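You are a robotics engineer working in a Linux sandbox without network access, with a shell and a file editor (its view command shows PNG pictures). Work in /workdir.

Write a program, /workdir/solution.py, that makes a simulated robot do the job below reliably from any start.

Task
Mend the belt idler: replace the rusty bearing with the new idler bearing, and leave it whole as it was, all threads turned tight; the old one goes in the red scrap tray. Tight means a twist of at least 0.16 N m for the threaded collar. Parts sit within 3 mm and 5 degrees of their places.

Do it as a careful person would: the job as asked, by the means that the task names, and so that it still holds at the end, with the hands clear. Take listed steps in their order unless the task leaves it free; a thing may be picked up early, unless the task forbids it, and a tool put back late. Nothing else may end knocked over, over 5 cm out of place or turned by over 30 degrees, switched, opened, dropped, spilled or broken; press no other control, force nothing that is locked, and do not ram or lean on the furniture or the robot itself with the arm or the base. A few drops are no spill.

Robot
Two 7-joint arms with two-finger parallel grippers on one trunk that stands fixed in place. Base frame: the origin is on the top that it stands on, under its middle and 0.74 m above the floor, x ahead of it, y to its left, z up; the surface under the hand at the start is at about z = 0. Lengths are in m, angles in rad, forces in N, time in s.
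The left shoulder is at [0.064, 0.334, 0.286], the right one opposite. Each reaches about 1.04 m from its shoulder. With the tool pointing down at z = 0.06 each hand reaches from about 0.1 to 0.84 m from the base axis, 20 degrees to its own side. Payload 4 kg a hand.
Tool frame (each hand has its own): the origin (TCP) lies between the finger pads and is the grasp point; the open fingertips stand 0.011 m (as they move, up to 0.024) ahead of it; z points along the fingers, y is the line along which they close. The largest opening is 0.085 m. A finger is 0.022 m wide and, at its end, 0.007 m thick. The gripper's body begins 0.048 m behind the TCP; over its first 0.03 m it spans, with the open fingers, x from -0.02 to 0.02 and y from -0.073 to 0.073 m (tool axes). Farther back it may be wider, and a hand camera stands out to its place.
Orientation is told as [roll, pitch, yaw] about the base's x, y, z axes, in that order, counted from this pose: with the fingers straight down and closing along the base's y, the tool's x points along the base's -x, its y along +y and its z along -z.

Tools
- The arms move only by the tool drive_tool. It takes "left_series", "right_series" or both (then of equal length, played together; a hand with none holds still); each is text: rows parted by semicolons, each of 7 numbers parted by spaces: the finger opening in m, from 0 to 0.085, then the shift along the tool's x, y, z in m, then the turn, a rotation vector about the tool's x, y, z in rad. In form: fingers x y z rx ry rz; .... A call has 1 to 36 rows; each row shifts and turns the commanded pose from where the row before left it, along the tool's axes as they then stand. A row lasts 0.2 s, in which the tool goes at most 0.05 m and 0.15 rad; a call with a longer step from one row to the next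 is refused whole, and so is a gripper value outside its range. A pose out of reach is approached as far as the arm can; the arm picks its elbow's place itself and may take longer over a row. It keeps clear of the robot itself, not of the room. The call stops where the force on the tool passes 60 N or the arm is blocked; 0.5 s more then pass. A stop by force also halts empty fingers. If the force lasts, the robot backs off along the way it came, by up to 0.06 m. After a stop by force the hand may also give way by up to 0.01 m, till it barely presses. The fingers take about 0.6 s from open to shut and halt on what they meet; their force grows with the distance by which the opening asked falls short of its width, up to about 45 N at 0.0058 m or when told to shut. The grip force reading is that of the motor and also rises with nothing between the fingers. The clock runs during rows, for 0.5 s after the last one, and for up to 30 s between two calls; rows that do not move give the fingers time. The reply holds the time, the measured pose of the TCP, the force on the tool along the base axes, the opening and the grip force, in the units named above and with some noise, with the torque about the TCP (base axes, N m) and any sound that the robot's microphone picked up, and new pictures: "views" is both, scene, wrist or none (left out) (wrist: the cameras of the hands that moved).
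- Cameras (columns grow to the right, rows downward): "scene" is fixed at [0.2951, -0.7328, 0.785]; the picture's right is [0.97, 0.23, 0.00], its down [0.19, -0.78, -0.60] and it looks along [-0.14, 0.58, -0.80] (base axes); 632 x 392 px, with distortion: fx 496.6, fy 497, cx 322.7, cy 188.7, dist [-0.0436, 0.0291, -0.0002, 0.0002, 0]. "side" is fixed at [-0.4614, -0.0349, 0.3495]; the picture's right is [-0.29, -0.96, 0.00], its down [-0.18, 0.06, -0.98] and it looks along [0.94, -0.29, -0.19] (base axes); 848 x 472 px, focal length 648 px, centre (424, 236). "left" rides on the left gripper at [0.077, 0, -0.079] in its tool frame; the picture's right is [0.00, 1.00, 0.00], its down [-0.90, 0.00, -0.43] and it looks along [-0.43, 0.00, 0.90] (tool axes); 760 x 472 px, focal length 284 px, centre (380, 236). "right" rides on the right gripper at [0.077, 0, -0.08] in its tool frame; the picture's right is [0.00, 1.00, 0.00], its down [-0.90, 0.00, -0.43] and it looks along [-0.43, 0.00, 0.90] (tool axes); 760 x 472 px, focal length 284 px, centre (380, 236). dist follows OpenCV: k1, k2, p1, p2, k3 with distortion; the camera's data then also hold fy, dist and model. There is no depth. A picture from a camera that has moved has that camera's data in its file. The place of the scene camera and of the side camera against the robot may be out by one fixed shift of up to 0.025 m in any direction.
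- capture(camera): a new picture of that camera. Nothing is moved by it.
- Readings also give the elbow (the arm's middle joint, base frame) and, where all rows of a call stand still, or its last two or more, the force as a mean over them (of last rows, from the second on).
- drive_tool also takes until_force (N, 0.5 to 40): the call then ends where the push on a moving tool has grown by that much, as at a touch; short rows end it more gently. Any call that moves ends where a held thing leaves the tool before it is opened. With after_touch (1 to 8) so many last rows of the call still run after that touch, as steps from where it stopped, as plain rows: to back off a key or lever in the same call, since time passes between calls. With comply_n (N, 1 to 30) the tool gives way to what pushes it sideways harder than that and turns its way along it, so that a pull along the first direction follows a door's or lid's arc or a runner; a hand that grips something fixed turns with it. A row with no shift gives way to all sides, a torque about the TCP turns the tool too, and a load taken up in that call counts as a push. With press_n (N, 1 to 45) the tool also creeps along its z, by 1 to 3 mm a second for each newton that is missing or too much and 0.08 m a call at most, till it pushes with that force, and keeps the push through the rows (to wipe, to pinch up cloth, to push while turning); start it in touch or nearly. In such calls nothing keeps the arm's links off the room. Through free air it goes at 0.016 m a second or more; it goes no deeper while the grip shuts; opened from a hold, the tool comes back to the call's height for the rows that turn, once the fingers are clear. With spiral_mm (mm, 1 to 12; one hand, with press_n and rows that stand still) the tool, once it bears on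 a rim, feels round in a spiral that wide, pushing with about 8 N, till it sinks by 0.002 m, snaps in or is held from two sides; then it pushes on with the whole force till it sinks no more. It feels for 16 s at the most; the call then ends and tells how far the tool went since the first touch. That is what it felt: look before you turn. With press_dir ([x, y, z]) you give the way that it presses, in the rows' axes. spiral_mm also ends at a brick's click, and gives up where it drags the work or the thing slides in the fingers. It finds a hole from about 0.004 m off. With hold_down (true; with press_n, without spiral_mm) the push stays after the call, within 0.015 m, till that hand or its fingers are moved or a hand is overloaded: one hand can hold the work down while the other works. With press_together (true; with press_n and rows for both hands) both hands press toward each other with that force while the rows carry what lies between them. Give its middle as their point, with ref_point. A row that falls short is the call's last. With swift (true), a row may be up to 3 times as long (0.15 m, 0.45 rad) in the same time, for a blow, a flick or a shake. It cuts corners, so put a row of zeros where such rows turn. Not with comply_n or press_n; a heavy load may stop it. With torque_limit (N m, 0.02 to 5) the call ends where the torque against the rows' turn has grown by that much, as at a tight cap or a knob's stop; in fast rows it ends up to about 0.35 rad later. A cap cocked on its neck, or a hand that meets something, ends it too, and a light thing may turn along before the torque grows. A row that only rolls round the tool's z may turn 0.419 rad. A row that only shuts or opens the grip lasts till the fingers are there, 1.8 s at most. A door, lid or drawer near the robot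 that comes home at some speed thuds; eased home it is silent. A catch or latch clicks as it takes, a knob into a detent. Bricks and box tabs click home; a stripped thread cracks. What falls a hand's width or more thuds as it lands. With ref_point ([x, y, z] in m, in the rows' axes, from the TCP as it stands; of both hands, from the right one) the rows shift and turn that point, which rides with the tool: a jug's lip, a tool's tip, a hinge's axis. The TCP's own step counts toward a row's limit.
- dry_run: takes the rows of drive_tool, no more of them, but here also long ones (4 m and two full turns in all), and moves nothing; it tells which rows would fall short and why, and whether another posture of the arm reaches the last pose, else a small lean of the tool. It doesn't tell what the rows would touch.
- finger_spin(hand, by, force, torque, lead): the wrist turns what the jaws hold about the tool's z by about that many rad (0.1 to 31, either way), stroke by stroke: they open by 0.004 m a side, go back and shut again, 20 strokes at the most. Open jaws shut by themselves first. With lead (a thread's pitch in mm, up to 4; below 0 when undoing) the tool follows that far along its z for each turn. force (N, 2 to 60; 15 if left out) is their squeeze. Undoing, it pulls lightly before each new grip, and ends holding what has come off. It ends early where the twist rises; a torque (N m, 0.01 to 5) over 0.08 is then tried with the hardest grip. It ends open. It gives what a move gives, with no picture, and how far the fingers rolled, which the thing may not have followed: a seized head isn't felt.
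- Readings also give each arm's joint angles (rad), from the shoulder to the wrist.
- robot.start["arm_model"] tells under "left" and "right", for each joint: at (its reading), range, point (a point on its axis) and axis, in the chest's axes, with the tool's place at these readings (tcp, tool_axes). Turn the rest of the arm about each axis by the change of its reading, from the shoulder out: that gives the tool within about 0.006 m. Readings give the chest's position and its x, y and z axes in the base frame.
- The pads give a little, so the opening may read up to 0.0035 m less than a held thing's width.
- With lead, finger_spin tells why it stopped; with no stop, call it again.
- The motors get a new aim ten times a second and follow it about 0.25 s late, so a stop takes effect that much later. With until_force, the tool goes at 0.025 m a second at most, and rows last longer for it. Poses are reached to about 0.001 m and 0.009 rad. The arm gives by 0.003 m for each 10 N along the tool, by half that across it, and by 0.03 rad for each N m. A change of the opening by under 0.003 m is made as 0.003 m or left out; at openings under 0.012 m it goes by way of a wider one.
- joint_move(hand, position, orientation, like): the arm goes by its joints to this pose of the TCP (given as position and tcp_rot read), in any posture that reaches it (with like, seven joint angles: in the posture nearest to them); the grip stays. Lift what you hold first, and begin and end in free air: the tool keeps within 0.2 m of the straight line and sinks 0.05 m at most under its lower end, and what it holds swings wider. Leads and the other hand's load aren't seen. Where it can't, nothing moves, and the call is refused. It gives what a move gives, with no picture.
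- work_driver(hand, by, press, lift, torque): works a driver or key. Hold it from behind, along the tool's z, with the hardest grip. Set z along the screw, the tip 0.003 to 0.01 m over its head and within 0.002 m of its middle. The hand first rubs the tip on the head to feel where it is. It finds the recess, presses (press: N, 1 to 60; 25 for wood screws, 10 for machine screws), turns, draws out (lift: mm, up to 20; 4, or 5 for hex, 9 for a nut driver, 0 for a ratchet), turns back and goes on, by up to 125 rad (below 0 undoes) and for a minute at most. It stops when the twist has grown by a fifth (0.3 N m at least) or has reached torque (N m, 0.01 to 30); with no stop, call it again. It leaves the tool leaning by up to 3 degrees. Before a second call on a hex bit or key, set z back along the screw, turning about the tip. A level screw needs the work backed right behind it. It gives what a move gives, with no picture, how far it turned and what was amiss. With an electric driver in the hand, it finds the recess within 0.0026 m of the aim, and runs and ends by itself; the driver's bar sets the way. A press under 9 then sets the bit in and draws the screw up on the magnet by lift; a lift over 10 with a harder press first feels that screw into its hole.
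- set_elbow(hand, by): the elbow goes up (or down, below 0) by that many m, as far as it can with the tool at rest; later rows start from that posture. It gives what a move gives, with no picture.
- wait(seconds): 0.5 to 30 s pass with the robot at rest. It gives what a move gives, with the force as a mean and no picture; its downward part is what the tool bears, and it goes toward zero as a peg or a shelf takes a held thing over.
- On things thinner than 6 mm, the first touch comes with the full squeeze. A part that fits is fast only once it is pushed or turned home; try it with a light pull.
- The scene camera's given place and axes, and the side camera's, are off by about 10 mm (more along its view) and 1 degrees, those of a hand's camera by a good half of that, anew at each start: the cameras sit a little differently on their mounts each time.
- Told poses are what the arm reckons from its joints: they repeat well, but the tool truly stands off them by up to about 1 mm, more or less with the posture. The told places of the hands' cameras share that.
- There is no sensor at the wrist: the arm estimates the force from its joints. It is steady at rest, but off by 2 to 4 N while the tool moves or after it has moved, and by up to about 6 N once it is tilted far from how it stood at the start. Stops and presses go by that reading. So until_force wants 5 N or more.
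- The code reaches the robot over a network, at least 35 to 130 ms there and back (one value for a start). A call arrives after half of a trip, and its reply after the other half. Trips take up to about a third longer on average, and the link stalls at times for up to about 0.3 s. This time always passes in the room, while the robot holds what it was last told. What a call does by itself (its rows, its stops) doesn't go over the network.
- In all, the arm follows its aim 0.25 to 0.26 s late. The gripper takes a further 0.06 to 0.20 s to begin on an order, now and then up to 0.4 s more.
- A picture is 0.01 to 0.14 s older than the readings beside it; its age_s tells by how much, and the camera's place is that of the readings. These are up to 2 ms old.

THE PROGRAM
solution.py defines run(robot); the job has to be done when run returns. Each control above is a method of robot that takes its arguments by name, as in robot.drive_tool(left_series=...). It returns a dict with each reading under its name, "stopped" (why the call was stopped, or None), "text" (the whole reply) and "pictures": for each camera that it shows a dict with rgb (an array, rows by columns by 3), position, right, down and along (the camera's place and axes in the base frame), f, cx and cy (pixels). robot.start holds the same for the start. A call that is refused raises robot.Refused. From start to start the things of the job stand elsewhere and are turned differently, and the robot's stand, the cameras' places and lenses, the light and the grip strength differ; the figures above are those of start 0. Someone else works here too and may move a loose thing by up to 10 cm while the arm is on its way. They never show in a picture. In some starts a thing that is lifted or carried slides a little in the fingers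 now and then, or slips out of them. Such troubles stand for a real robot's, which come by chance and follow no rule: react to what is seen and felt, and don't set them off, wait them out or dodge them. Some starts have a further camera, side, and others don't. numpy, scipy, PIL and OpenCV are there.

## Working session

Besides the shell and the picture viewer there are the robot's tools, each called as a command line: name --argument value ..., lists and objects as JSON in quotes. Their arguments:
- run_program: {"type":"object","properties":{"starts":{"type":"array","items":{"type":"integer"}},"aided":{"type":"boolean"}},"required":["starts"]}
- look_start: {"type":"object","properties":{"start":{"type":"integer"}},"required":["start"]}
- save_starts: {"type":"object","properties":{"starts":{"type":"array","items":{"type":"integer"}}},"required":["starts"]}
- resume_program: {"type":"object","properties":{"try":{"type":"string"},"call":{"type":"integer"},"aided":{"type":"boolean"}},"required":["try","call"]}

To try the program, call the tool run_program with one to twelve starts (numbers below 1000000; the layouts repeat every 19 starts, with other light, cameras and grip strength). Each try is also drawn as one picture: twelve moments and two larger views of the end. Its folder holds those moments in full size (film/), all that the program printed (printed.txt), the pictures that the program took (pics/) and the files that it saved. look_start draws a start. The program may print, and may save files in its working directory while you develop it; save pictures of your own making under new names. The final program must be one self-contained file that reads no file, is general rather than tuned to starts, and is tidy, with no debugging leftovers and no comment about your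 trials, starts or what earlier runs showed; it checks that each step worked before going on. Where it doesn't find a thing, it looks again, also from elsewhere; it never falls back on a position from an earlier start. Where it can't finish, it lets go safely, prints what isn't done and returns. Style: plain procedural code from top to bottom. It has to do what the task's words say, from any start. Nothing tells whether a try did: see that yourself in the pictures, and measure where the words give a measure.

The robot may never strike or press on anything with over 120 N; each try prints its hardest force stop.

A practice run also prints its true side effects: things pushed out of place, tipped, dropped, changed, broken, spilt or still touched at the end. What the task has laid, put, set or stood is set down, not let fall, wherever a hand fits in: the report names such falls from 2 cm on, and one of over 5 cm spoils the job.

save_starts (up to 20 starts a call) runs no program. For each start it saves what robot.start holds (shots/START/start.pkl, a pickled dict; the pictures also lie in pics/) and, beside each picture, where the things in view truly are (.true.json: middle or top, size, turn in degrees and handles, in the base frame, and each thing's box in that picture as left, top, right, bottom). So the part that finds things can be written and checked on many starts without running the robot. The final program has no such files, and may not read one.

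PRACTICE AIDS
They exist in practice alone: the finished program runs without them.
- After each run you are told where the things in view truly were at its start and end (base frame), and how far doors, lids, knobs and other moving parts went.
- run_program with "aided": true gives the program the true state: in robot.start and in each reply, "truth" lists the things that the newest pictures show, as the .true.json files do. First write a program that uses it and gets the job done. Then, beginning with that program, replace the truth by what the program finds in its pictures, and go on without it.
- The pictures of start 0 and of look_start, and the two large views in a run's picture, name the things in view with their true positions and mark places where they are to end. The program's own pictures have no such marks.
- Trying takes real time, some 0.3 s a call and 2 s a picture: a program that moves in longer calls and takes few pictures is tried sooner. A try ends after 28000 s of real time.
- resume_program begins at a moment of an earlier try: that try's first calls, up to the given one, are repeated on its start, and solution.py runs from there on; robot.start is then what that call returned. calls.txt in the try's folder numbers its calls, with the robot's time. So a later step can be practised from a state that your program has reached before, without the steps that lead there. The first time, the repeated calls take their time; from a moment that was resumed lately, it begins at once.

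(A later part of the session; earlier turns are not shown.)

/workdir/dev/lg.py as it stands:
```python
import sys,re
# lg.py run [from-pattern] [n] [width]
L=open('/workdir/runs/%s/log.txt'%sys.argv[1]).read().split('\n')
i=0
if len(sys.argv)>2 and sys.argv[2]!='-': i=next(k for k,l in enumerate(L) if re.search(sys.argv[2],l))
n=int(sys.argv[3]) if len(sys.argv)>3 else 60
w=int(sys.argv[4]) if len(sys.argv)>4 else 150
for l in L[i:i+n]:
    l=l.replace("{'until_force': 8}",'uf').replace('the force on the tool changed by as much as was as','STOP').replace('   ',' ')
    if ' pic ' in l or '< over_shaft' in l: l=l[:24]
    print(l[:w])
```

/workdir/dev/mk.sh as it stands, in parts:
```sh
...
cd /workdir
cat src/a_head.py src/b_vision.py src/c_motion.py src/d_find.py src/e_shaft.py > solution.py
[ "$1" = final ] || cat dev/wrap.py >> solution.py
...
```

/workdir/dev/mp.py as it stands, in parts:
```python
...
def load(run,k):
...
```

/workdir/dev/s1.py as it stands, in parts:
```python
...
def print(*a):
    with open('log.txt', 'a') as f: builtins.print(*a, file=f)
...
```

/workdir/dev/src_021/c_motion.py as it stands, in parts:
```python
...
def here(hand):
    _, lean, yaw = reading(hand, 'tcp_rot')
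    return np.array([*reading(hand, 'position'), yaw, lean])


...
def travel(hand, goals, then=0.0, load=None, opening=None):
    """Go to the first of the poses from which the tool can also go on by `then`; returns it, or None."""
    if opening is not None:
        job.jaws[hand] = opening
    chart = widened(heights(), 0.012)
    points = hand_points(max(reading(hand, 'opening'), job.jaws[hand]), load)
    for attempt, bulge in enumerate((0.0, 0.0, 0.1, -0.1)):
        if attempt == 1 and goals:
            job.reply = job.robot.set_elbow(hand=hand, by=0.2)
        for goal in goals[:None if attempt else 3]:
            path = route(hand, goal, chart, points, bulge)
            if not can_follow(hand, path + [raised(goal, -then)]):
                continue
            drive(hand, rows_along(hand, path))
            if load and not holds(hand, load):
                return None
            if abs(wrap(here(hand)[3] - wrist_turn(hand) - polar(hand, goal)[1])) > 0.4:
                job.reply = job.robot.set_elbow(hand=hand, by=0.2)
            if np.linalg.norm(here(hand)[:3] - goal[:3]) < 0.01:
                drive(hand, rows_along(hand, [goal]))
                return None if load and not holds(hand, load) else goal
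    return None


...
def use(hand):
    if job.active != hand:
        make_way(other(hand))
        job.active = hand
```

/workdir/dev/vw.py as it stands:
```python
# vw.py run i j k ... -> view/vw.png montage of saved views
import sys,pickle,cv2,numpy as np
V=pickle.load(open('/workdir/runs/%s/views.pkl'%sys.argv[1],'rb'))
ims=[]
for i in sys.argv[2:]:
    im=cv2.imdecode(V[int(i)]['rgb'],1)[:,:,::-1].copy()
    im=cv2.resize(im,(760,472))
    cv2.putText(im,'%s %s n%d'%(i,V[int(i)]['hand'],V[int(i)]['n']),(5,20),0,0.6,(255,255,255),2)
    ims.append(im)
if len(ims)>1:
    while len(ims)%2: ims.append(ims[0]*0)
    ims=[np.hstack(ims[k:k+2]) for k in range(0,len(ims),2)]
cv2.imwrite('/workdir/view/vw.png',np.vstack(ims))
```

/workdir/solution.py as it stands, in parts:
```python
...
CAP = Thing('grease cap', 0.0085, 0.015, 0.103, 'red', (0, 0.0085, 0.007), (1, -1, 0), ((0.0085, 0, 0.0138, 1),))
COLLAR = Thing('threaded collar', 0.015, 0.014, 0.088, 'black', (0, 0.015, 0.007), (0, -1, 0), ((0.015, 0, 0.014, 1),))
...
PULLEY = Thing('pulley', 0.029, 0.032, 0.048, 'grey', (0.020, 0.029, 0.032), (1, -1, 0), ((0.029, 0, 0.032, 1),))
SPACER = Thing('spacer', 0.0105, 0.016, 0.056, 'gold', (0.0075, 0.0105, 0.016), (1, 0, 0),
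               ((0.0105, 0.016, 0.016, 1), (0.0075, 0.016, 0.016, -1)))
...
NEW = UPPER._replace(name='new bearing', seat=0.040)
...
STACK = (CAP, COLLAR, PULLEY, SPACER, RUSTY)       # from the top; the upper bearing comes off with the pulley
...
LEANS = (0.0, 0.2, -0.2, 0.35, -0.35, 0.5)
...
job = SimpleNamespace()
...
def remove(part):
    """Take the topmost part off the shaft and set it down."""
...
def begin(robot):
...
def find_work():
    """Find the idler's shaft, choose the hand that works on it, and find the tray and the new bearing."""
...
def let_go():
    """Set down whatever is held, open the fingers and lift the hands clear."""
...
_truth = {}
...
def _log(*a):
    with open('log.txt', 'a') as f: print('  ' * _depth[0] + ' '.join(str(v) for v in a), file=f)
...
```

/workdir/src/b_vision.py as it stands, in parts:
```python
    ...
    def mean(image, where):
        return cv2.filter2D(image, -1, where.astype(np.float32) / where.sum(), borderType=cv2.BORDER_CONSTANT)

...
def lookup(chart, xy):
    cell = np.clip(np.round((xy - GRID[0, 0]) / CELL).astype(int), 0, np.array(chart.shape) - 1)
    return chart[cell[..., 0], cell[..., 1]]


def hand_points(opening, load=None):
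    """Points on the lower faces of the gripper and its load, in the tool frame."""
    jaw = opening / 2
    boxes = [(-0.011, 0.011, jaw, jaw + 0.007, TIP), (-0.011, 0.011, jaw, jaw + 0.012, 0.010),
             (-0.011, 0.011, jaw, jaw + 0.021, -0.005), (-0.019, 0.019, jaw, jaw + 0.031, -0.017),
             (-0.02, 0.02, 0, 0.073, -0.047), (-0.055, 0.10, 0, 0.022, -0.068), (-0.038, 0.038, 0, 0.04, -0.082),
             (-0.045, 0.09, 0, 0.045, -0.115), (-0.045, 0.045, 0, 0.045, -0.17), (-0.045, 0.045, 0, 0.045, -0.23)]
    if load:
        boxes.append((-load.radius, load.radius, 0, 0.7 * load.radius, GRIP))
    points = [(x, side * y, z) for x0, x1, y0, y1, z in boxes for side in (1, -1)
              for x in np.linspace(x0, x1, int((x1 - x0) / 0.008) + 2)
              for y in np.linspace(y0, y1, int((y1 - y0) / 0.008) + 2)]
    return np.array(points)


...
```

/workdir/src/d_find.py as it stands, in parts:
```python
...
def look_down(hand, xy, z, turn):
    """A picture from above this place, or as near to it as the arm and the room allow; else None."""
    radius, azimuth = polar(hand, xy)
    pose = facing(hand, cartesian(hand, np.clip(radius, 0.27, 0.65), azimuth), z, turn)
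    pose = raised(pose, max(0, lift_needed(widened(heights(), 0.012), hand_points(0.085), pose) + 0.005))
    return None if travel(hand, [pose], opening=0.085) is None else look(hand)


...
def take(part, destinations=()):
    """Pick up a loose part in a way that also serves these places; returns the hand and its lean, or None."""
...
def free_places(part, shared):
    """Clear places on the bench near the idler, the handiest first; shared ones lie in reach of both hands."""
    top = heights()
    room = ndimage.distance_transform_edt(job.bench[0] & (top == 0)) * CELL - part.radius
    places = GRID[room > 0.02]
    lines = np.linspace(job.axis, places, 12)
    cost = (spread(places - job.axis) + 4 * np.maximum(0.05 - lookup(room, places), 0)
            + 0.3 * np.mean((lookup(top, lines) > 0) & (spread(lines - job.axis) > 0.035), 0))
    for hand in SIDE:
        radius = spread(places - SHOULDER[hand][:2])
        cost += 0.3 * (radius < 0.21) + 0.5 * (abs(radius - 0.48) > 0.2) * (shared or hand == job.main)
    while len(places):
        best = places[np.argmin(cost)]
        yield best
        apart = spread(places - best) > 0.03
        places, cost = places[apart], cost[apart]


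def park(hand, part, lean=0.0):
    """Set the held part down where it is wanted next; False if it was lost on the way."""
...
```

run_program --starts '[5,16,46,47,50,52,55,42,51,49]' --aided true

```text
start 5: the program ran to its end; ended at 437 s after 349 calls; force stops 0; side effects: none; picture: runs/022_start5/film.png
truly, at the start (base frame, m): idler bearing middle [0.188, -0.327, 0.008], turned 77.0 degrees; idler pulley middle [0.226, -0.255, 0.064], turned -45.0 degrees; idler bearing middle [0.226, -0.255, 0.08], turned -45.0 degrees; threaded collar middle [0.226, -0.255, 0.095], turned -45.0 degrees; grease cap middle [0.226, -0.255, 0.111], turned -45.0 degrees; rusty bearing middle [0.226, -0.255, 0.048], turned -45.0 degrees; red scrap tray top [0.389, -0.488, 0.004], turned -45.0 degrees; leaflet middle [0.349, -0.082, 0.133], turned -32.0 degrees; scrap tray middle [0.389, -0.488, 0.014], turned -45.0 degrees
truly, at the end (base frame, m): idler bearing middle [0.188, -0.327, 0.008], turned 77.0 degrees; bearing spacer middle [0.264, -0.193, 0.008], turned -49.0 degrees; idler pulley middle [0.364, -0.273, 0.016], turned -55.0 degrees; idler bearing middle [0.364, -0.273, 0.032], turned -74.0 degrees; threaded collar middle [0.303, -0.232, 0.007], turned -153.0 degrees; grease cap middle [0.304, -0.297, 0.008], turned -39.0 degrees; rusty bearing middle [-0.105, -0.109, 0.008], turned -76.0 degrees; red scrap tray top [0.389, -0.488, 0.004], turned -45.0 degrees; leaflet middle [0.349, -0.082, 0.133], turned -32.0 degrees; scrap tray middle [0.389, -0.488, 0.014], turned -45.0 degrees
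Stopped: the new bearing is out of reach. Not done: building up the idler, scrapping the rusty bearing.

start 16: the program ran to its end; ended at 701 s after 450 calls; force stops 0; side effects: none; picture: runs/022_start16/film.png
truly, at the start (base frame, m): idler bearing middle [0.074, 0.045, 0.008], turned -7.0 degrees; idler pulley middle [0.18, 0.06, 0.064], turned -90.0 degrees; idler bearing middle [0.18, 0.06, 0.08], turned -90.0 degrees; threaded collar middle [0.18, 0.06, 0.095], turned -90.0 degrees; grease cap middle [0.18, 0.06, 0.111], turned -90.0 degrees; red scrap tray top [0.246, -0.095, 0.004], turned 100.0 degrees; leaflet middle [0.496, 0.149, 0.133], turned -86.0 degrees; scrap tray middle [0.246, -0.095, 0.014], turned 100.0 degrees
truly, at the end (base frame, m): idler bearing middle [0.18, 0.06, 0.048], turned 178.0 degrees; idler pulley middle [0.18, 0.06, 0.064], turned -96.0 degrees; idler bearing middle [0.18, 0.06, 0.08], turned -62.0 degrees; threaded collar middle [0.18, 0.06, 0.095], turned -162.0 degrees; grease cap middle [0.18, 0.06, 0.111], turned -91.0 degrees; rusty bearing middle [0.247, -0.093, 0.012], turned -140.0 degrees; red scrap tray top [0.246, -0.095, 0.004], turned 100.0 degrees; scrap tray middle [0.246, -0.095, 0.014], turned 100.0 degrees; leaflet middle [0.496, 0.149, 0.133], turned -86.0 degrees

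start 46: the program ran to its end; ended at 632 s after 412 calls; force stops 0; side effects: none; picture: runs/022_start46/film.png
truly, at the start (base frame, m): idler bearing middle [0.279, 0.104, 0.008], turned 141.0 degrees; idler pulley middle [0.18, 0.06, 0.064], turned -90.0 degrees; idler bearing middle [0.18, 0.06, 0.08], turned -90.0 degrees; threaded collar middle [0.18, 0.06, 0.095], turned -90.0 degrees; grease cap middle [0.18, 0.06, 0.111], turned -90.0 degrees; red scrap tray top [0.245, -0.136, 0.004], turned 20.0 degrees; leaflet middle [0.484, 0.135, 0.133], turned -92.0 degrees; scrap tray middle [0.245, -0.136, 0.014], turned 20.0 degrees
truly, at the end (base frame, m): idler bearing middle [0.18, 0.06, 0.048], turned 38.0 degrees; idler pulley middle [0.18, 0.06, 0.064], turned -95.0 degrees; idler bearing middle [0.18, 0.06, 0.08], turned -35.0 degrees; threaded collar middle [0.18, 0.06, 0.095], turned -44.0 degrees; grease cap middle [0.18, 0.06, 0.111], turned -89.0 degrees; rusty bearing middle [0.244, -0.131, 0.012], turned -82.0 degrees; red scrap tray top [0.245, -0.136, 0.004], turned 20.0 degrees; scrap tray middle [0.245, -0.136, 0.014], turned 20.0 degrees; leaflet middle [0.484, 0.135, 0.133], turned -92.0 degrees

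start 47: the program ran to its end; ended at 699 s after 441 calls; force stops 0; side effects: none; picture: runs/022_start47/film.png
truly, at the start (base frame, m): idler bearing middle [0.087, -0.049, 0.008], turned -62.0 degrees; idler pulley middle [0.18, 0.06, 0.064], turned -90.0 degrees; idler bearing middle [0.18, 0.06, 0.08], turned -90.0 degrees; threaded collar middle [0.18, 0.06, 0.095], turned -90.0 degrees; grease cap middle [0.18, 0.06, 0.111], turned -90.0 degrees; rusty bearing middle [0.18, 0.06, 0.048], turned -90.0 degrees; red scrap tray top [0.308, -0.088, 0.004], turned -17.0 degrees; leaflet middle [0.505, 0.041, 0.133], turned -92.0 degrees; scrap tray middle [0.308, -0.088, 0.014], turned -17.0 degrees
truly, at the end (base frame, m): idler bearing middle [0.18, 0.06, 0.048], turned -125.0 degrees; idler pulley middle [0.18, 0.061, 0.064], turned -91.0 degrees; idler bearing middle [0.18, 0.06, 0.08], turned -123.0 degrees; threaded collar middle [0.18, 0.06, 0.095], turned -82.0 degrees; grease cap middle [0.18, 0.06, 0.111], turned -92.0 degrees; rusty bearing middle [0.305, -0.086, 0.012], turned -73.0 degrees; red scrap tray top [0.308, -0.088, 0.004], turned -17.0 degrees; scrap tray middle [0.308, -0.088, 0.014], turned -17.0 degrees; leaflet middle [0.505, 0.041, 0.133], turned -92.0 degrees

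start 50: the program ran to its end; ended at 618 s after 403 calls; force stops 0; side effects: none; picture: runs/022_start50/film.png
truly, at the start (base frame, m): idler bearing middle [0.108, -0.093, 0.008], turned -114.0 degrees; idler pulley middle [0.18, -0.04, 0.064], turned -90.0 degrees; idler bearing middle [0.18, -0.04, 0.08], turned -90.0 degrees; threaded collar middle [0.18, -0.04, 0.095], turned -90.0 degrees; grease cap middle [0.18, -0.04, 0.111], turned -90.0 degrees; rusty bearing middle [0.18, -0.04, 0.048], turned -90.0 degrees; red scrap tray top [0.3, -0.082, 0.004], turned 55.0 degrees; leaflet middle [0.509, -0.069, 0.133], turned -89.0 degrees; scrap tray middle [0.3, -0.082, 0.014], turned 55.0 degrees
truly, at the end (base frame, m): idler bearing middle [0.18, -0.04, 0.048], turned -85.0 degrees; idler pulley middle [0.18, -0.04, 0.064], turned -90.0 degrees; idler bearing middle [0.18, -0.04, 0.08], turned -57.0 degrees; threaded collar middle [0.18, -0.04, 0.095], turned -151.0 degrees; grease cap middle [0.18, -0.04, 0.111], turned -89.0 degrees; rusty bearing middle [0.297, -0.08, 0.012], turned -73.0 degrees; red scrap tray top [0.3, -0.082, 0.004], turned 55.0 degrees; scrap tray middle [0.3, -0.082, 0.014], turned 55.0 degrees; leaflet middle [0.509, -0.069, 0.133], turned -89.0 degrees

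start 52: the program ran to its end; ended at 699 s after 442 calls; force stops 0; side effects: none; picture: runs/022_start52/film.png
truly, at the start (base frame, m): idler bearing middle [0.326, -0.195, 0.008], turned -5.0 degrees; idler pulley middle [0.226, -0.255, 0.064], turned -45.0 degrees; idler bearing middle [0.226, -0.255, 0.08], turned -45.0 degrees; threaded collar middle [0.226, -0.255, 0.095], turned -45.0 degrees; grease cap middle [0.226, -0.255, 0.111], turned -45.0 degrees; rusty bearing middle [0.226, -0.255, 0.048], turned -45.0 degrees; red scrap tray top [0.389, -0.488, 0.004], turned -45.0 degrees; scrap tray middle [0.389, -0.488, 0.014], turned -45.0 degrees; leaflet middle [0.436, -0.07, 0.133], turned -51.0 degrees
truly, at the end (base frame, m): idler bearing middle [0.227, -0.255, 0.048], turned 25.0 degrees; idler pulley middle [0.226, -0.255, 0.064], turned -40.0 degrees; idler bearing middle [0.226, -0.255, 0.08], turned -39.0 degrees; threaded collar middle [0.226, -0.255, 0.095], turned -109.0 degrees; grease cap middle [0.226, -0.255, 0.111], turned -42.0 degrees; rusty bearing middle [0.392, -0.489, 0.012], turned -124.0 degrees; red scrap tray top [0.389, -0.488, 0.004], turned -45.0 degrees; scrap tray middle [0.389, -0.488, 0.014], turned -45.0 degrees; leaflet middle [0.436, -0.07, 0.133], turned -51.0 degrees

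start 55: the program ran to its end; ended at 656 s after 413 calls; force stops 0; side effects: none; picture: runs/022_start55/film.png
truly, at the start (base frame, m): idler bearing middle [0.146, 0.006, 0.008], turned -116.0 degrees; idler pulley middle [0.18, 0.06, 0.064], turned -90.0 degrees; idler bearing middle [0.18, 0.06, 0.08], turned -90.0 degrees; threaded collar middle [0.18, 0.06, 0.095], turned -90.0 degrees; grease cap middle [0.18, 0.06, 0.111], turned -90.0 degrees; red scrap tray top [0.317, -0.11, 0.004], turned 97.0 degrees; leaflet middle [0.501, 0.062, 0.133], turned -87.0 degrees; scrap tray middle [0.317, -0.11, 0.014], turned 97.0 degrees
truly, at the end (base frame, m): idler bearing middle [0.18, 0.06, 0.048], turned -72.0 degrees; idler pulley middle [0.18, 0.06, 0.064], turned -99.0 degrees; idler bearing middle [0.18, 0.06, 0.08], turned -24.0 degrees; threaded collar middle [0.18, 0.06, 0.095], turned -178.0 degrees; grease cap middle [0.18, 0.06, 0.111], turned -92.0 degrees; rusty bearing middle [0.317, -0.099, 0.012], turned 2.0 degrees; red scrap tray top [0.317, -0.11, 0.004], turned 97.0 degrees; scrap tray middle [0.317, -0.11, 0.014], turned 97.0 degrees; leaflet middle [0.501, 0.062, 0.133], turned -87.0 degrees

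start 42: the program ran to its end; ended at 709 s after 461 calls; force stops 0; side effects: none; picture: runs/022_start42/film.png
truly, at the start (base frame, m): idler bearing middle [0.39, -0.238, 0.008], turned -131.0 degrees; idler pulley middle [0.226, -0.255, 0.064], turned -45.0 degrees; idler bearing middle [0.226, -0.255, 0.08], turned -45.0 degrees; threaded collar middle [0.226, -0.255, 0.095], turned -45.0 degrees; grease cap middle [0.226, -0.255, 0.111], turned -45.0 degrees; red scrap tray top [0.389, -0.488, 0.004], turned -45.0 degrees; scrap tray middle [0.389, -0.488, 0.014], turned -45.0 degrees; leaflet middle [0.511, -0.129, 0.133], turned -39.0 degrees
truly, at the end (base frame, m): idler bearing middle [0.227, -0.255, 0.048], turned -110.0 degrees; idler pulley middle [0.226, -0.255, 0.064], turned -41.0 degrees; idler bearing middle [0.226, -0.255, 0.08], turned 9.0 degrees; threaded collar middle [0.226, -0.255, 0.095], turned -154.0 degrees; grease cap middle [0.226, -0.255, 0.111], turned -44.0 degrees; rusty bearing middle [0.395, -0.492, 0.012], turned -64.0 degrees; red scrap tray top [0.389, -0.488, 0.004], turned -45.0 degrees; scrap tray middle [0.389, -0.488, 0.014], turned -45.0 degrees; leaflet middle [0.511, -0.129, 0.133], turned -39.0 degrees

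start 51: the program ran to its end; ended at 429 s after 290 calls; force stops 0; side effects: none; picture: runs/022_start51/film.png
truly, at the start (base frame, m): idler bearing middle [0.212, 0.03, 0.008], turned 80.0 degrees; idler pulley middle [0.18, 0.06, 0.064], turned -90.0 degrees; idler bearing middle [0.18, 0.06, 0.08], turned -90.0 degrees; threaded collar middle [0.18, 0.06, 0.095], turned -90.0 degrees; grease cap middle [0.18, 0.06, 0.111], turned -90.0 degrees; rusty bearing middle [0.18, 0.06, 0.048], turned -90.0 degrees; red scrap tray top [0.305, -0.131, 0.004], turned 100.0 degrees; leaflet middle [0.494, 0.049, 0.133], turned -92.0 degrees; scrap tray middle [0.305, -0.131, 0.014], turned 100.0 degrees
truly, at the end (base frame, m): idler bearing middle [0.228, 0.119, 0.018], turned 70.0 degrees; bearing spacer middle [0.185, -0.071, 0.008], turned -127.0 degrees; idler pulley middle [0.073, 0.126, 0.016], turned -80.0 degrees; idler bearing middle [0.073, 0.125, 0.032], turned -20.0 degrees; threaded collar middle [0.28, 0.076, 0.007], turned 170.0 degrees; grease cap middle [0.14, -0.02, 0.008], turned -144.0 degrees; rusty bearing middle [0.302, -0.118, 0.012], turned 1.0 degrees; red scrap tray top [0.305, -0.131, 0.004], turned 100.0 degrees; scrap tray middle [0.305, -0.131, 0.014], turned 100.0 degrees; leaflet middle [0.494, 0.049, 0.133], turned -92.0 degrees
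Stopped: the new bearing is out of reach. Not done: building up the idler, scrapping the rusty bearing.

start 49: the program ran to its end; ended at 707 s after 419 calls; force stops 0; side effects: none; picture: runs/022_start49/film.png
truly, at the start (base frame, m): idler bearing middle [0.306, -0.261, 0.008], turned 138.0 degrees; idler pulley middle [0.226, -0.255, 0.064], turned -45.0 degrees; idler bearing middle [0.226, -0.255, 0.08], turned -45.0 degrees; threaded collar middle [0.226, -0.255, 0.095], turned -45.0 degrees; grease cap middle [0.226, -0.255, 0.111], turned -45.0 degrees; red scrap tray top [0.365, -0.424, 0.004], turned 24.0 degrees; leaflet middle [0.397, -0.034, 0.133], turned -55.0 degrees; scrap tray middle [0.365, -0.424, 0.014], turned 24.0 degrees
truly, at the end (base frame, m): idler bearing middle [0.226, -0.255, 0.048], turned -166.0 degrees; idler pulley middle [0.226, -0.255, 0.064], turned -40.0 degrees; idler bearing middle [0.226, -0.255, 0.08], turned -37.0 degrees; threaded collar middle [0.226, -0.255, 0.095], turned -110.0 degrees; grease cap middle [0.226, -0.255, 0.111], turned -44.0 degrees; rusty bearing middle [0.364, -0.428, 0.012], turned -177.0 degrees; red scrap tray top [0.365, -0.424, 0.004], turned 24.0 degrees; scrap tray middle [0.365, -0.424, 0.014], turned 24.0 degrees; leaflet middle [0.397, -0.034, 0.133], turned -55.0 degrees
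```

```bash
cd /workdir; python3 dev/ov.py 022 | cut -c1-300; python3 dev/lg.py 022_start5 '> mount new' 60 170 | head -50;  python3 dev/lg.py 022_start51 '> mount new' 100 170 | cut -c1-150 | head -70
```

```text
022_start16 t700 T True 
   #202 MOUNT:new app(r 0.35) SEARCH:new app(r 0.35) put app(r 0.00) p=39.8
   #444 SCRAP:
022_start42 t709 T True 
   #172 REMOVE:rusty p=39.7 put- put- put
   #270 MOUNT:collar app(l 0.00) app(l 0.20) put app(l 0.00) p=94.2 T=True p=88.0
   #405 SCRAP: CALIBRATE:right app(r 0.00) put
022_start46 t632 T True 
   #195 MOUNT:new app(r 0.00) app(r -0.3) put app(r 0.00) p=39.8
   #406 SCRAP:
022_start47 t699 T True 
   #205 MOUNT:new app(r 0.35) put app(r 0.00) p=39.8
   #403 MOUNT:cap app(r 0.00) SPIRAL#418 "snap,snap stopped in row 3 (right hand): it sank and bears again, or is held from two sides; the commanded pose is now the measured one" p=102.7 press p=102.5
   #435 SCRAP:
022_start49 t707 T True 
   #175 REMOVE:rusty p=40.3 put- put- put- put
022_start5 t437 T 
   #171 REMOVE:rusty p=40.2 put- put- dry*27 put
   #223 MOUNT:new app(l 0.00) dry*27 app(l 0.20) dry*8 app(l -0.2) dry*12 app(l 0.35) dry*4 app(l -0.3) dry*4 CALIBRATE:right
022_start50 t618 T True 
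   #368 MOUNT:cap app(l 0.00) "snap" p=102.3 press p=102.3
   #397 SCRAP:
022_start51 t429 T 
   #174 REMOVE:rusty p=39.8 SLIP#190 p=79.1 put
   #214 MOUNT:new app(r 0.35) put app(r 0.00) SLIP#240 p=None SEARCH:new dry*3
022_start52 t699 T True 
   #170 REMOVE:rusty p=40.2 put- put- put
   #356 MOUNT:cap app(l 0.00) SPIRAL#370 p=104.1 press "snap" p=103.0
   #386 SCRAP: CALIBRATE:right app(r 0.00) put
022_start55 t656 T True 
   #407 SCRAP:
> mount new
  > fetch new
  > take new
  > hover left new [0.1886 -0.3267] 0.0000
    #224 dry: left hand would fall short: row 4, 5, 6, 7, 8, 9, 10, 11 (row 4: the arm would meet the other arm; short by 0.016 m and 0.035 rad;
    #225 dry: left hand would fall short: row 5, 6, 7, 8, 9, 10, 11, 12 (row 5: the arm would meet the other arm; short by 0.029 m and 0.175 rad
    #226 dry: left hand would fall short: row 4, 5, 6, 7, 8, 9 (row 4: the arm would meet the other arm; short by 0.168 m and 0.017 rad; another
    #227 l t346 -103.9 -108.1 66.0 y1.21 l-0.00 w3.5 F -1 0 -2 T0.01 o51.6/0 {'hand': 'left', 'by': 0.2} 
    #228 dry: left hand would fall short: row 4, 5, 6, 7, 8, 9, 10, 11 (row 4: the arm would meet the other arm; short by 0.016 m and 0.035 rad;
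    #229 dry: left hand would fall short: row 5, 6, 7, 8, 9, 10, 11, 12 (row 5: the arm would meet the other arm; short by 0.028 m and 0.175 rad
    #230 dry: left hand would fall short: row 4, 5, 6, 7, 8, 9 (row 4: the arm would meet the other arm; short by 0.167 m and 0.017 rad; another
    #231 dry: left hand would fall short: row 4, 5, 6, 7, 8, 9 (row 4: the arm would meet the other arm; short by 0.079 m and 0.035 rad; another
    #232 dry: left hand would fall short: row 5, 6, 7, 8, 9, 10, 11, 12, 13 (row 5: the arm would meet the other arm; short by 0.072 m and 0.122
    #233 dry: left hand would fall short: row 4, 5, 6, 7, 8, 9 (row 4: the arm would meet the other arm; short by 0.05 m and 0.122 rad; another 
    #234 dry: left hand would fall short: row 4, 5, 6, 7, 8, 9, 10, 11 (row 4: the arm would meet the other arm; short by 0.036 m and 0.052 rad;
    #235 dry: left hand would fall short: row 5, 6, 7, 8, 9, 10, 11 (row 5: the arm would meet the other arm; short by 0.152 m and 0.175 rad; an
    #236 dry: left hand would fall short: row 4, 5, 6, 7, 8, 9, 10, 11, 12 (row 4: the arm would meet the other arm; short by 0.15 m and 0.192 r
    #237 dry: left hand would fall short: row 4, 5, 6, 7, 8, 9, 10, 11, 12 (row 4: the arm would meet the other arm; short by 0.096 m and 0.14 r
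    #238 dry: left hand would fall short: row 4, 5, 6, 7, 8, 9, 10, 11, 12 (row 4: the arm would meet the other arm; short by 0.161 m and 0.017 
    #239 dry: left hand would fall short: row 4, 5, 6, 7, 8, 9, 10, 11, 12 (row 4: the arm would meet the other arm; short by 0.161 m and 0.017 
    #240 dry: left hand would fall short: row 4, 5, 6, 7, 8, 9, 10, 11, 12, 13 (row 4: the arm would meet the other arm; short by 0.075 m and 0.
    #241 dry: left hand would fall short: row 4, 5, 6, 7, 8, 9, 10, 11, 12 (row 4: the arm would meet the other arm; short by 0.175 m and 0.087 
    #242 dry: left hand would fall short: row 4, 5, 6, 7, 8, 9, 10, 11, 12 (row 4: the arm would meet the other arm; short by 0.15 m and 0.157 r
    #243 dry: left hand would fall short: row 4, 5, 6, 7, 8, 9, 10, 11, 12 (row 4: the arm would meet the other arm; short by 0.15 m and 0.192 r
    #244 dry: left hand would fall short: row 7, 8, 9, 10, 11, 12 (row 7: the arm would meet the other arm; short by 0.008 m and 0.017 rad; anot
    #245 dry: left hand would fall short: row 8, 9, 10, 11, 12 (row 8: the arm would meet the other arm; short by 0.048 m and 0.175 rad; another
    #246 dry: left hand would fall short: row 7, 8, 9, 10, 11, 12 (row 7: the arm would meet the other arm; short by 0.077 m and 0.0 rad; anothe
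    #247 dry: left hand would fall short: row 7, 8, 9, 10, 11, 12 (row 7: the arm would meet the other arm; short by 0.035 m and 0.017 rad; anot
    #248 dry: left hand would fall short: row 8, 9, 10, 11, 12, 13 (row 8: the arm would meet the other arm; short by 0.019 m and 0.035 rad; ano
    #249 dry: left hand would fall short: row 7, 8, 9, 10, 11, 12 (row 7: the arm would meet the other arm; short by 0.037 m and 0.07 rad; anoth
    #250 dry: left hand would fall short: row 8, 9, 10, 11, 12 (row 8: the arm would meet the other arm; short by 0.078 m and 0.192 rad; another
    #251 dry: left hand would fall short: row 7, 8, 9, 10, 11, 12 (row 7: the arm would meet the other arm; short by 0.023 m and 0.035 rad; anot
  < hover None 
  > hover left new [0.1886 -0.3267] 0.2000
    #252 dry: left hand would fall short: row 4, 5, 6, 7, 8, 9 (row 4: the arm would meet the other arm; short by 0.058 m and 0.017 rad; another
    #253 dry: left hand would fall short: row 4, 5, 6, 7, 8, 9 (row 4: the arm would meet the other arm; short by 0.09 m and 0.017 rad; another 
    #254 l t350 -103.9 -108.1 66.0 y1.21 l-0.00 w3.5 F -1 1 -2 T0.01 o51.6/0 {'hand': 'left', 'by': 0.2} 
    #255 dry: left hand would fall short: row 4, 5, 6, 7, 8, 9 (row 4: the arm would meet the other arm; short by 0.058 m and 0.017 rad; another
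    #256 dry: left hand would fall short: row 4, 5, 6, 7, 8, 9 (row 4: the arm would meet the other arm; short by 0.09 m and 0.017 rad; another 
    #257 dry: left hand would fall short: row 4, 5, 6, 7, 8, 9, 10, 11, 12 (row 4: the arm would meet the other arm; short by 0.146 m and 0.035 
    #258 dry: left hand would fall short: row 4, 5, 6, 7, 8, 9, 10, 11, 12 (row 4: the arm would meet the other arm; short by 0.15 m and 0.017 r
    #259 dry: left hand would fall short: row 7, 8, 9, 10, 11, 12 (row 7: the arm would meet the other arm; short by 0.057 m and 0.017 rad; anot
    #260 dry: left hand would fall short: row 7, 8, 9, 10, 11, 12 (row 7: the arm would meet the other arm; short by 0.036 m and 0.0 rad; anothe
  < hover None 
  > hover left new [0.1886 -0.3267] -0.2000
    #261 dry: left hand would fall short: row 4, 5, 6, 7, 8, 9, 10, 11 (row 4: the arm would meet the other arm; short by 0.039 m and 0.07 rad; 
    #262 dry: left hand would fall short: row 5, 6, 7, 8, 9, 10, 11, 12 (row 5: the arm would meet the other arm; short by 0.034 m and 0.209 rad
    #263 dry: left hand would fall short: row 5, 6, 7, 8, 9, 10, 11, 12, 13 (row 5: the arm would meet the other arm; short by 0.102 m and 0.157
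    #264 l t353 -103.9 -108.1 66.0 y1.21 l-0.00 w3.5 F -1 1 -2 T0.02 o51.6/0 {'hand': 'left', 'by': 0.2} 
    #265 dry: left hand would fall short: row 4, 5, 6, 7, 8, 9, 10, 11 (row 4: the arm would meet the other arm; short by 0.039 m and 0.07 rad; 
> mount new
  > fetch new
  > take new
  > hover right new [0.2108 0.0290] 0.3500
    #216 r t347 213.9 24.6 68.2 y-0.83 l0.34 w4.5 F 2 -2 1 T0.16 o51.6/0  
    #217 r t347 214.8 24.4 68.0 y-0.83 l0.36 w4.5 F 2 0 -0 T0.25 o51.6/0  
  < hover [0.2146 0.0249 0.0287 5.4530 0.3500] 
  #218 pic 16 idl(212 30
  > pick right new [0.2152 0.0248 0.0287 5.4530 0.3500]
    #219 r t348 214.8 24.9 49.5 y-0.82 l0.35 w4.5 F 3 -0 2 T0.21 o51.6/0  
    #220 r t350 214.9 24.9 28.5 y-0.83 l0.35 w4.5 F 2 -0 0 T0.30 o51.6/0 uf 
    #221 r t352 215.0 24.9 28.7 y-0.83 l0.35 w4.5 F 1 -1 0 T0.22 o34.4/41  
    #222 r t353 215.0 24.7 68.8 y-0.83 l0.35 w4.5 F 1 0 -1 T0.09 o34.4/41  
  < pick True 
  < take (right,0.3500) idl(211 29 48|0) bea(185 -71 8|0) pul(73 126 16|0) idl(73 125 32|0) col(280 76 7|0) cap(140 -20 8|0) rus(302 -118 12|0) tra(30
  > park right new 0.3500
  > put right new [0.3080 0.1520] 0.3500
    > hover right new [0.3080 0.1520] 0.3500 new
    #224 r t356 304.9 148.6 68.5 y-2.26 l0.35 w3.3 F 2 -2 -1 T0.30 o34.4/42  
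    #225 r t357 303.8 147.7 69.3 y-2.27 l0.34 w3.2 F 2 -1 -1 T0.24 o34.4/41  
    < hover [0.3045 0.1477 0.0287 4.0221 0.3500] 
    #226 pic 17 idl(308 
    #227 r t361 304.9 147.7 28.0 y-2.26 l0.35 w3.3 F 2 -1 0 T0.31 o34.4/42 uf STOP  
    #228 r t362 304.8 148.0 27.9 y-2.26 l0.36 w3.3 F 1 -1 0 T0.26 o34.4/41 uf STOP  
    #229 r t363 304.8 148.1 27.8 y-2.26 l0.35 w3.3 F 1 -1 0 T0.16 o51.6/0  
    #230 r t364 305.4 147.3 68.8 y-2.26 l0.35 w3.3 F 2 -1 -0 T0.14 o51.6/0  
  < put True idl(309 153 8|0) pul(73 126 16|0) idl(73 125 32|0) col(280 76 7|0) cap(140 -20 8|0) rus(302 -118 12|0) tra(305 -131 14|0)
  < park True 
  > take new
  > hover right new [0.3080 0.1520] 0.0000
    #232 r t367 307.7 152.2 66.4 y-2.26 l0.01 w3.1 F 1 -2 0 T0.02 o51.6/0  
    #233 r t368 307.6 152.3 66.3 y-2.26 l0.00 w3.1 F 2 -2 -0 T0.07 o51.6/0  
  < hover [0.3080 0.1520 0.0262 4.0221 0.0000] 
  #234 pic 18 idl(309 15
  > pick right new [0.3088 0.1523 0.0262 4.0221 0.0000]
    #235 r t369 308.8 152.5 45.9 y-2.26 l-0.00 w3.1 F 0 -1 -0 T0.22 o51.6/0  
    #236 r t370 309.4 151.8 26.5 y-2.26 l0.00 w3.1 F 2 -1 1 T0.28 o51.6/0 uf 
    #237 r t372 309.1 151.8 26.5 y-2.26 l0.00 w3.1 F 1 -2 1 T0.28 o34.4/42  
    #238 r t373 308.8 151.8 67.0 y-2.26 l0.00 w3.1 F 1 -1 -1 T-0.08 o34.4/42  
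  < pick True 
  < take (right,0.0000) idl(310 152 49|0) pul(73 126 16|0) idl(73 125 32|0) col(280 76 7|0) cap(140 -20 8|0) rus(302 -118 12|0) tra(305 -131 14|0)
  < fetch None 
  > over_shaft new load=new
  #240 r t374 202.8 80.3 142.6 y-1.94 l0.01 w3.2 F 4 -1 0 T0.04 o0.0/33  the held thing left the tool; the commanded pose i  
  < over_shaft False idl
  #241 r t376 202.6 80.0 142.6 y-1.94 l0.00 w3.2 F 1 -1 1 T0.09 o51.2/0  
  #242 r t376 202.9 80.0 154.8 y-1.94 l0.00 w3.2 F 3 -1 -1 T0.02 o51.2/0  
  > probe new
  > over_shaft new 0.0180
  #244 r t378 179.1 58.8 155.5 y-1.86 l0.01 w3.2 F 3 -1 1 T0.10 o18.4/0  
  #245 r t379 179.2 59.2 155.0 y-1.86 l-0.01 w3.2 F 3 -1 -1 T0.17 o18.4/0  
  < over_shaft True idl(
  #246 r t383 179.6 59.0 72.4 y-1.86 l-0.00 w3.3 F 1 0 2 T0.29 o18.4/0 uf 
  #247 r t385 179.4 58.7 155.5 y-1.85 l0.01 w3.2 F 3 -1 -0 T0.01 o18.4/0  
  < probe None idl(228 119 18|90) pul(73 126 16|0) idl(73 125 32|0) col(280 76 7|0) cap(140 -20 8|0) rus(302 -118 12|0) tra(305 -131 14|0)
  > search new [0.2028 0.0803]
  #249 r t387 203.5 80.4 179.7 y-1.89 l-0.00 w3.2 F 3 -3 0 T0.02 o84.8/0  
  #250 r t388 202.1 80.1 179.7 y-1.89 l-0.00 w3.2 F 4 -3 1 T0.03 o84.8/0  
  #251 pic 19 idl(228 11
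  > spot new (view) [0.2028 0.0803]
  < spot False 
  #253 r t392 202.1 80.2 180.1 y0.16 l-0.00 w5.0 F 4 -2 1 T0.10 o84.8/0  
  #254 r t393 203.7 80.4 180.3 y0.17 l0.01 w5.1 F 1 -1 0 T0.06 o84.8/0  
  #255 pic 20 idl(228 11
  > spot new (view) [0.2028 0.0803]
  < spot False 
  #257 r t401 202.9 80.5 179.9 y2.34 l0.00 w1.5 F 2 -0 0 T0.01 o84.8/0  
  #258 r t402 202.9 80.5 180.0 y2.35 l0.00 w1.5 F 2 -0 0 T0.01 o84.8/0  
  #259 pic 21 idl(228 11
  > spot new (view) [0.2028 0.0803]
```

```bash
cd /workdir; python3 dev/vw.py 022_start51 19 20 21 22; python3 - <<'EOF'
import pickle
V=pickle.load(open('/workdir/runs/022_start51/views.pkl','rb'))
print([t for t in V[19]['truth']][:2]); print(len(V))
EOF
python3 dev/lg.py 022_start51 '> spot new .view. .0.2028' 200 120 | grep -v 'spot\|^ *#[0-9]* [rl] ' | tail -12
```

```text
[{'name': 'idler bearing', 'centre': [0.228, 0.119, 0.018], 'size': [0.035, 0.035, 0.016], 'yaw': 70.0, 'tilt': 90, 'foot_top_z': [-0.005, 0.04]}, {'name': 'bearing spacer', 'centre': [0.185, -0.071, 0.008], 'size': [0.021, 0.021, 0.016], 'yaw': -127.0, 'tilt': 0, 'foot_top_z': [0.0, 0.016]}]
29
  #279 pic 25 idl(228 11
  #283 pic 26 idl(228 11
  #287 pic 27 idl(228 11
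  #288 pic 28 idl(228 11
  < search None 
  > fetch new
  > take new
  < take None idl(228 119 18|90) bea(185 -71 8|0) pul(73 126 16|0) idl(73 125 32|0) col(280 76 7|0) cap(140 -20 8|0) rus
> let_go
< let_go None 
real 441.6382350921631 clock 428.9
```

View /workdir/view/vw.png

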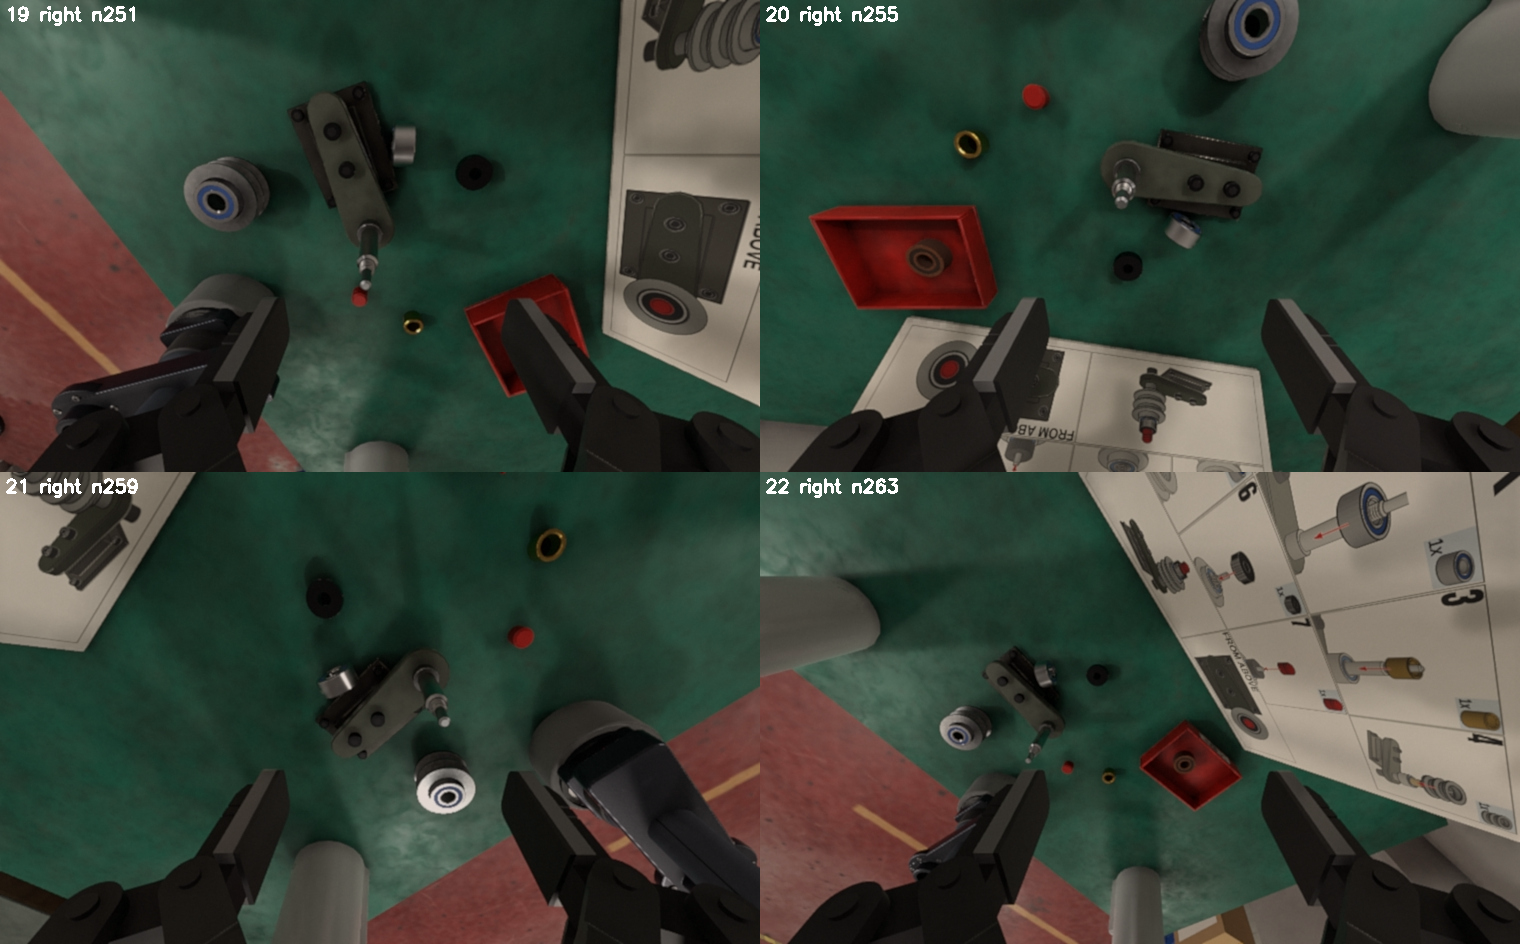

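```bash
cd /workdir; python3 - <<'EOF'
def sub(f,a,b):
    s=open('src/'+f).read(); assert s.count(a)==1,(f,a,s.count(a)); open('src/'+f,'w').write(s.replace(a,b))
sub('c_motion.py',"enumerate((0.0, 0.0, 0.1, -0.1))","enumerate((0.0, 0.0, -0.1, 0.1, -0.2))")
sub('b_vision.py',"""(-0.045, 0.09, 0, 0.045, -0.115), (-0.045, 0.045, 0, 0.045, -0.17), (-0.045, 0.045, 0, 0.045, -0.23)]""",
"""(-0.045, 0.09, 0, 0.045, -0.115), *((-0.045, 0.045, 0, 0.045, z) for z in (-0.17, -0.23, -0.29, -0.35))]""")
sub('d_find.py',"+ 0.3 * np.mean((lookup(top","+ 0.6 * np.mean((lookup(top")
EOF
cat > dev/x20.py <<'EOF'

def _t(part):
    key={CAP:'cap',COLLAR:'collar',SPACER:'spacer',PULLEY:'pulley',NEW:'idler bearing'}[part]
    c=[t for t in _truth['all'] if key in t['name'] and 'centre' in t]
    if part is NEW: c=[t for t in c if abs(t['centre'][2]-0.032)>0.002 and np.hypot(*(np.array(t['centre'][:2])-_last[0]))<0.15]
    return c[0] if c else None
_last=[np.zeros(2)]
def _pics(part,xy,tag):
    _last[0]=xy
    for turn in (np.pi,5.2,1.1):
        look_down(job.main,xy,0.15,turn)
    t=_t(part); _log('EXP',tag,part.name,len(_saved),t and (t['centre'],t['yaw'],t['tilt']))
    return t
def _run(robot):
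    begin(robot); find_work()
    for part in STACK: remove(part)
    hand=job.main
    for part in (CAP,COLLAR,SPACER,NEW,PULLEY):
        try:
            keep=LEANS
            globals()['LEANS']=(-0.35,)
            way=take(part)
            globals()['LEANS']=keep
            if way is None or way[0]!=hand: way=way or take(part)
            if way is None: continue
            if not park(way[0],part,1.0): continue
            _log('EXP tipped',part.name,'lean',way[1],'yaw %.0f'%np.degrees(here(way[0])[3]))
            xy=job.at.pop(part); use(hand)
            t=_pics(part,xy,'lying')
            job.at[part]=np.array(t['centre'][:2]) if t else xy
        except Stuck as e: _log('EXP stuck',e)
    let_go()
EOF
dev/mk.sh; cat dev/x20.py >> solution.py
```

```text
1022 solution.py
```

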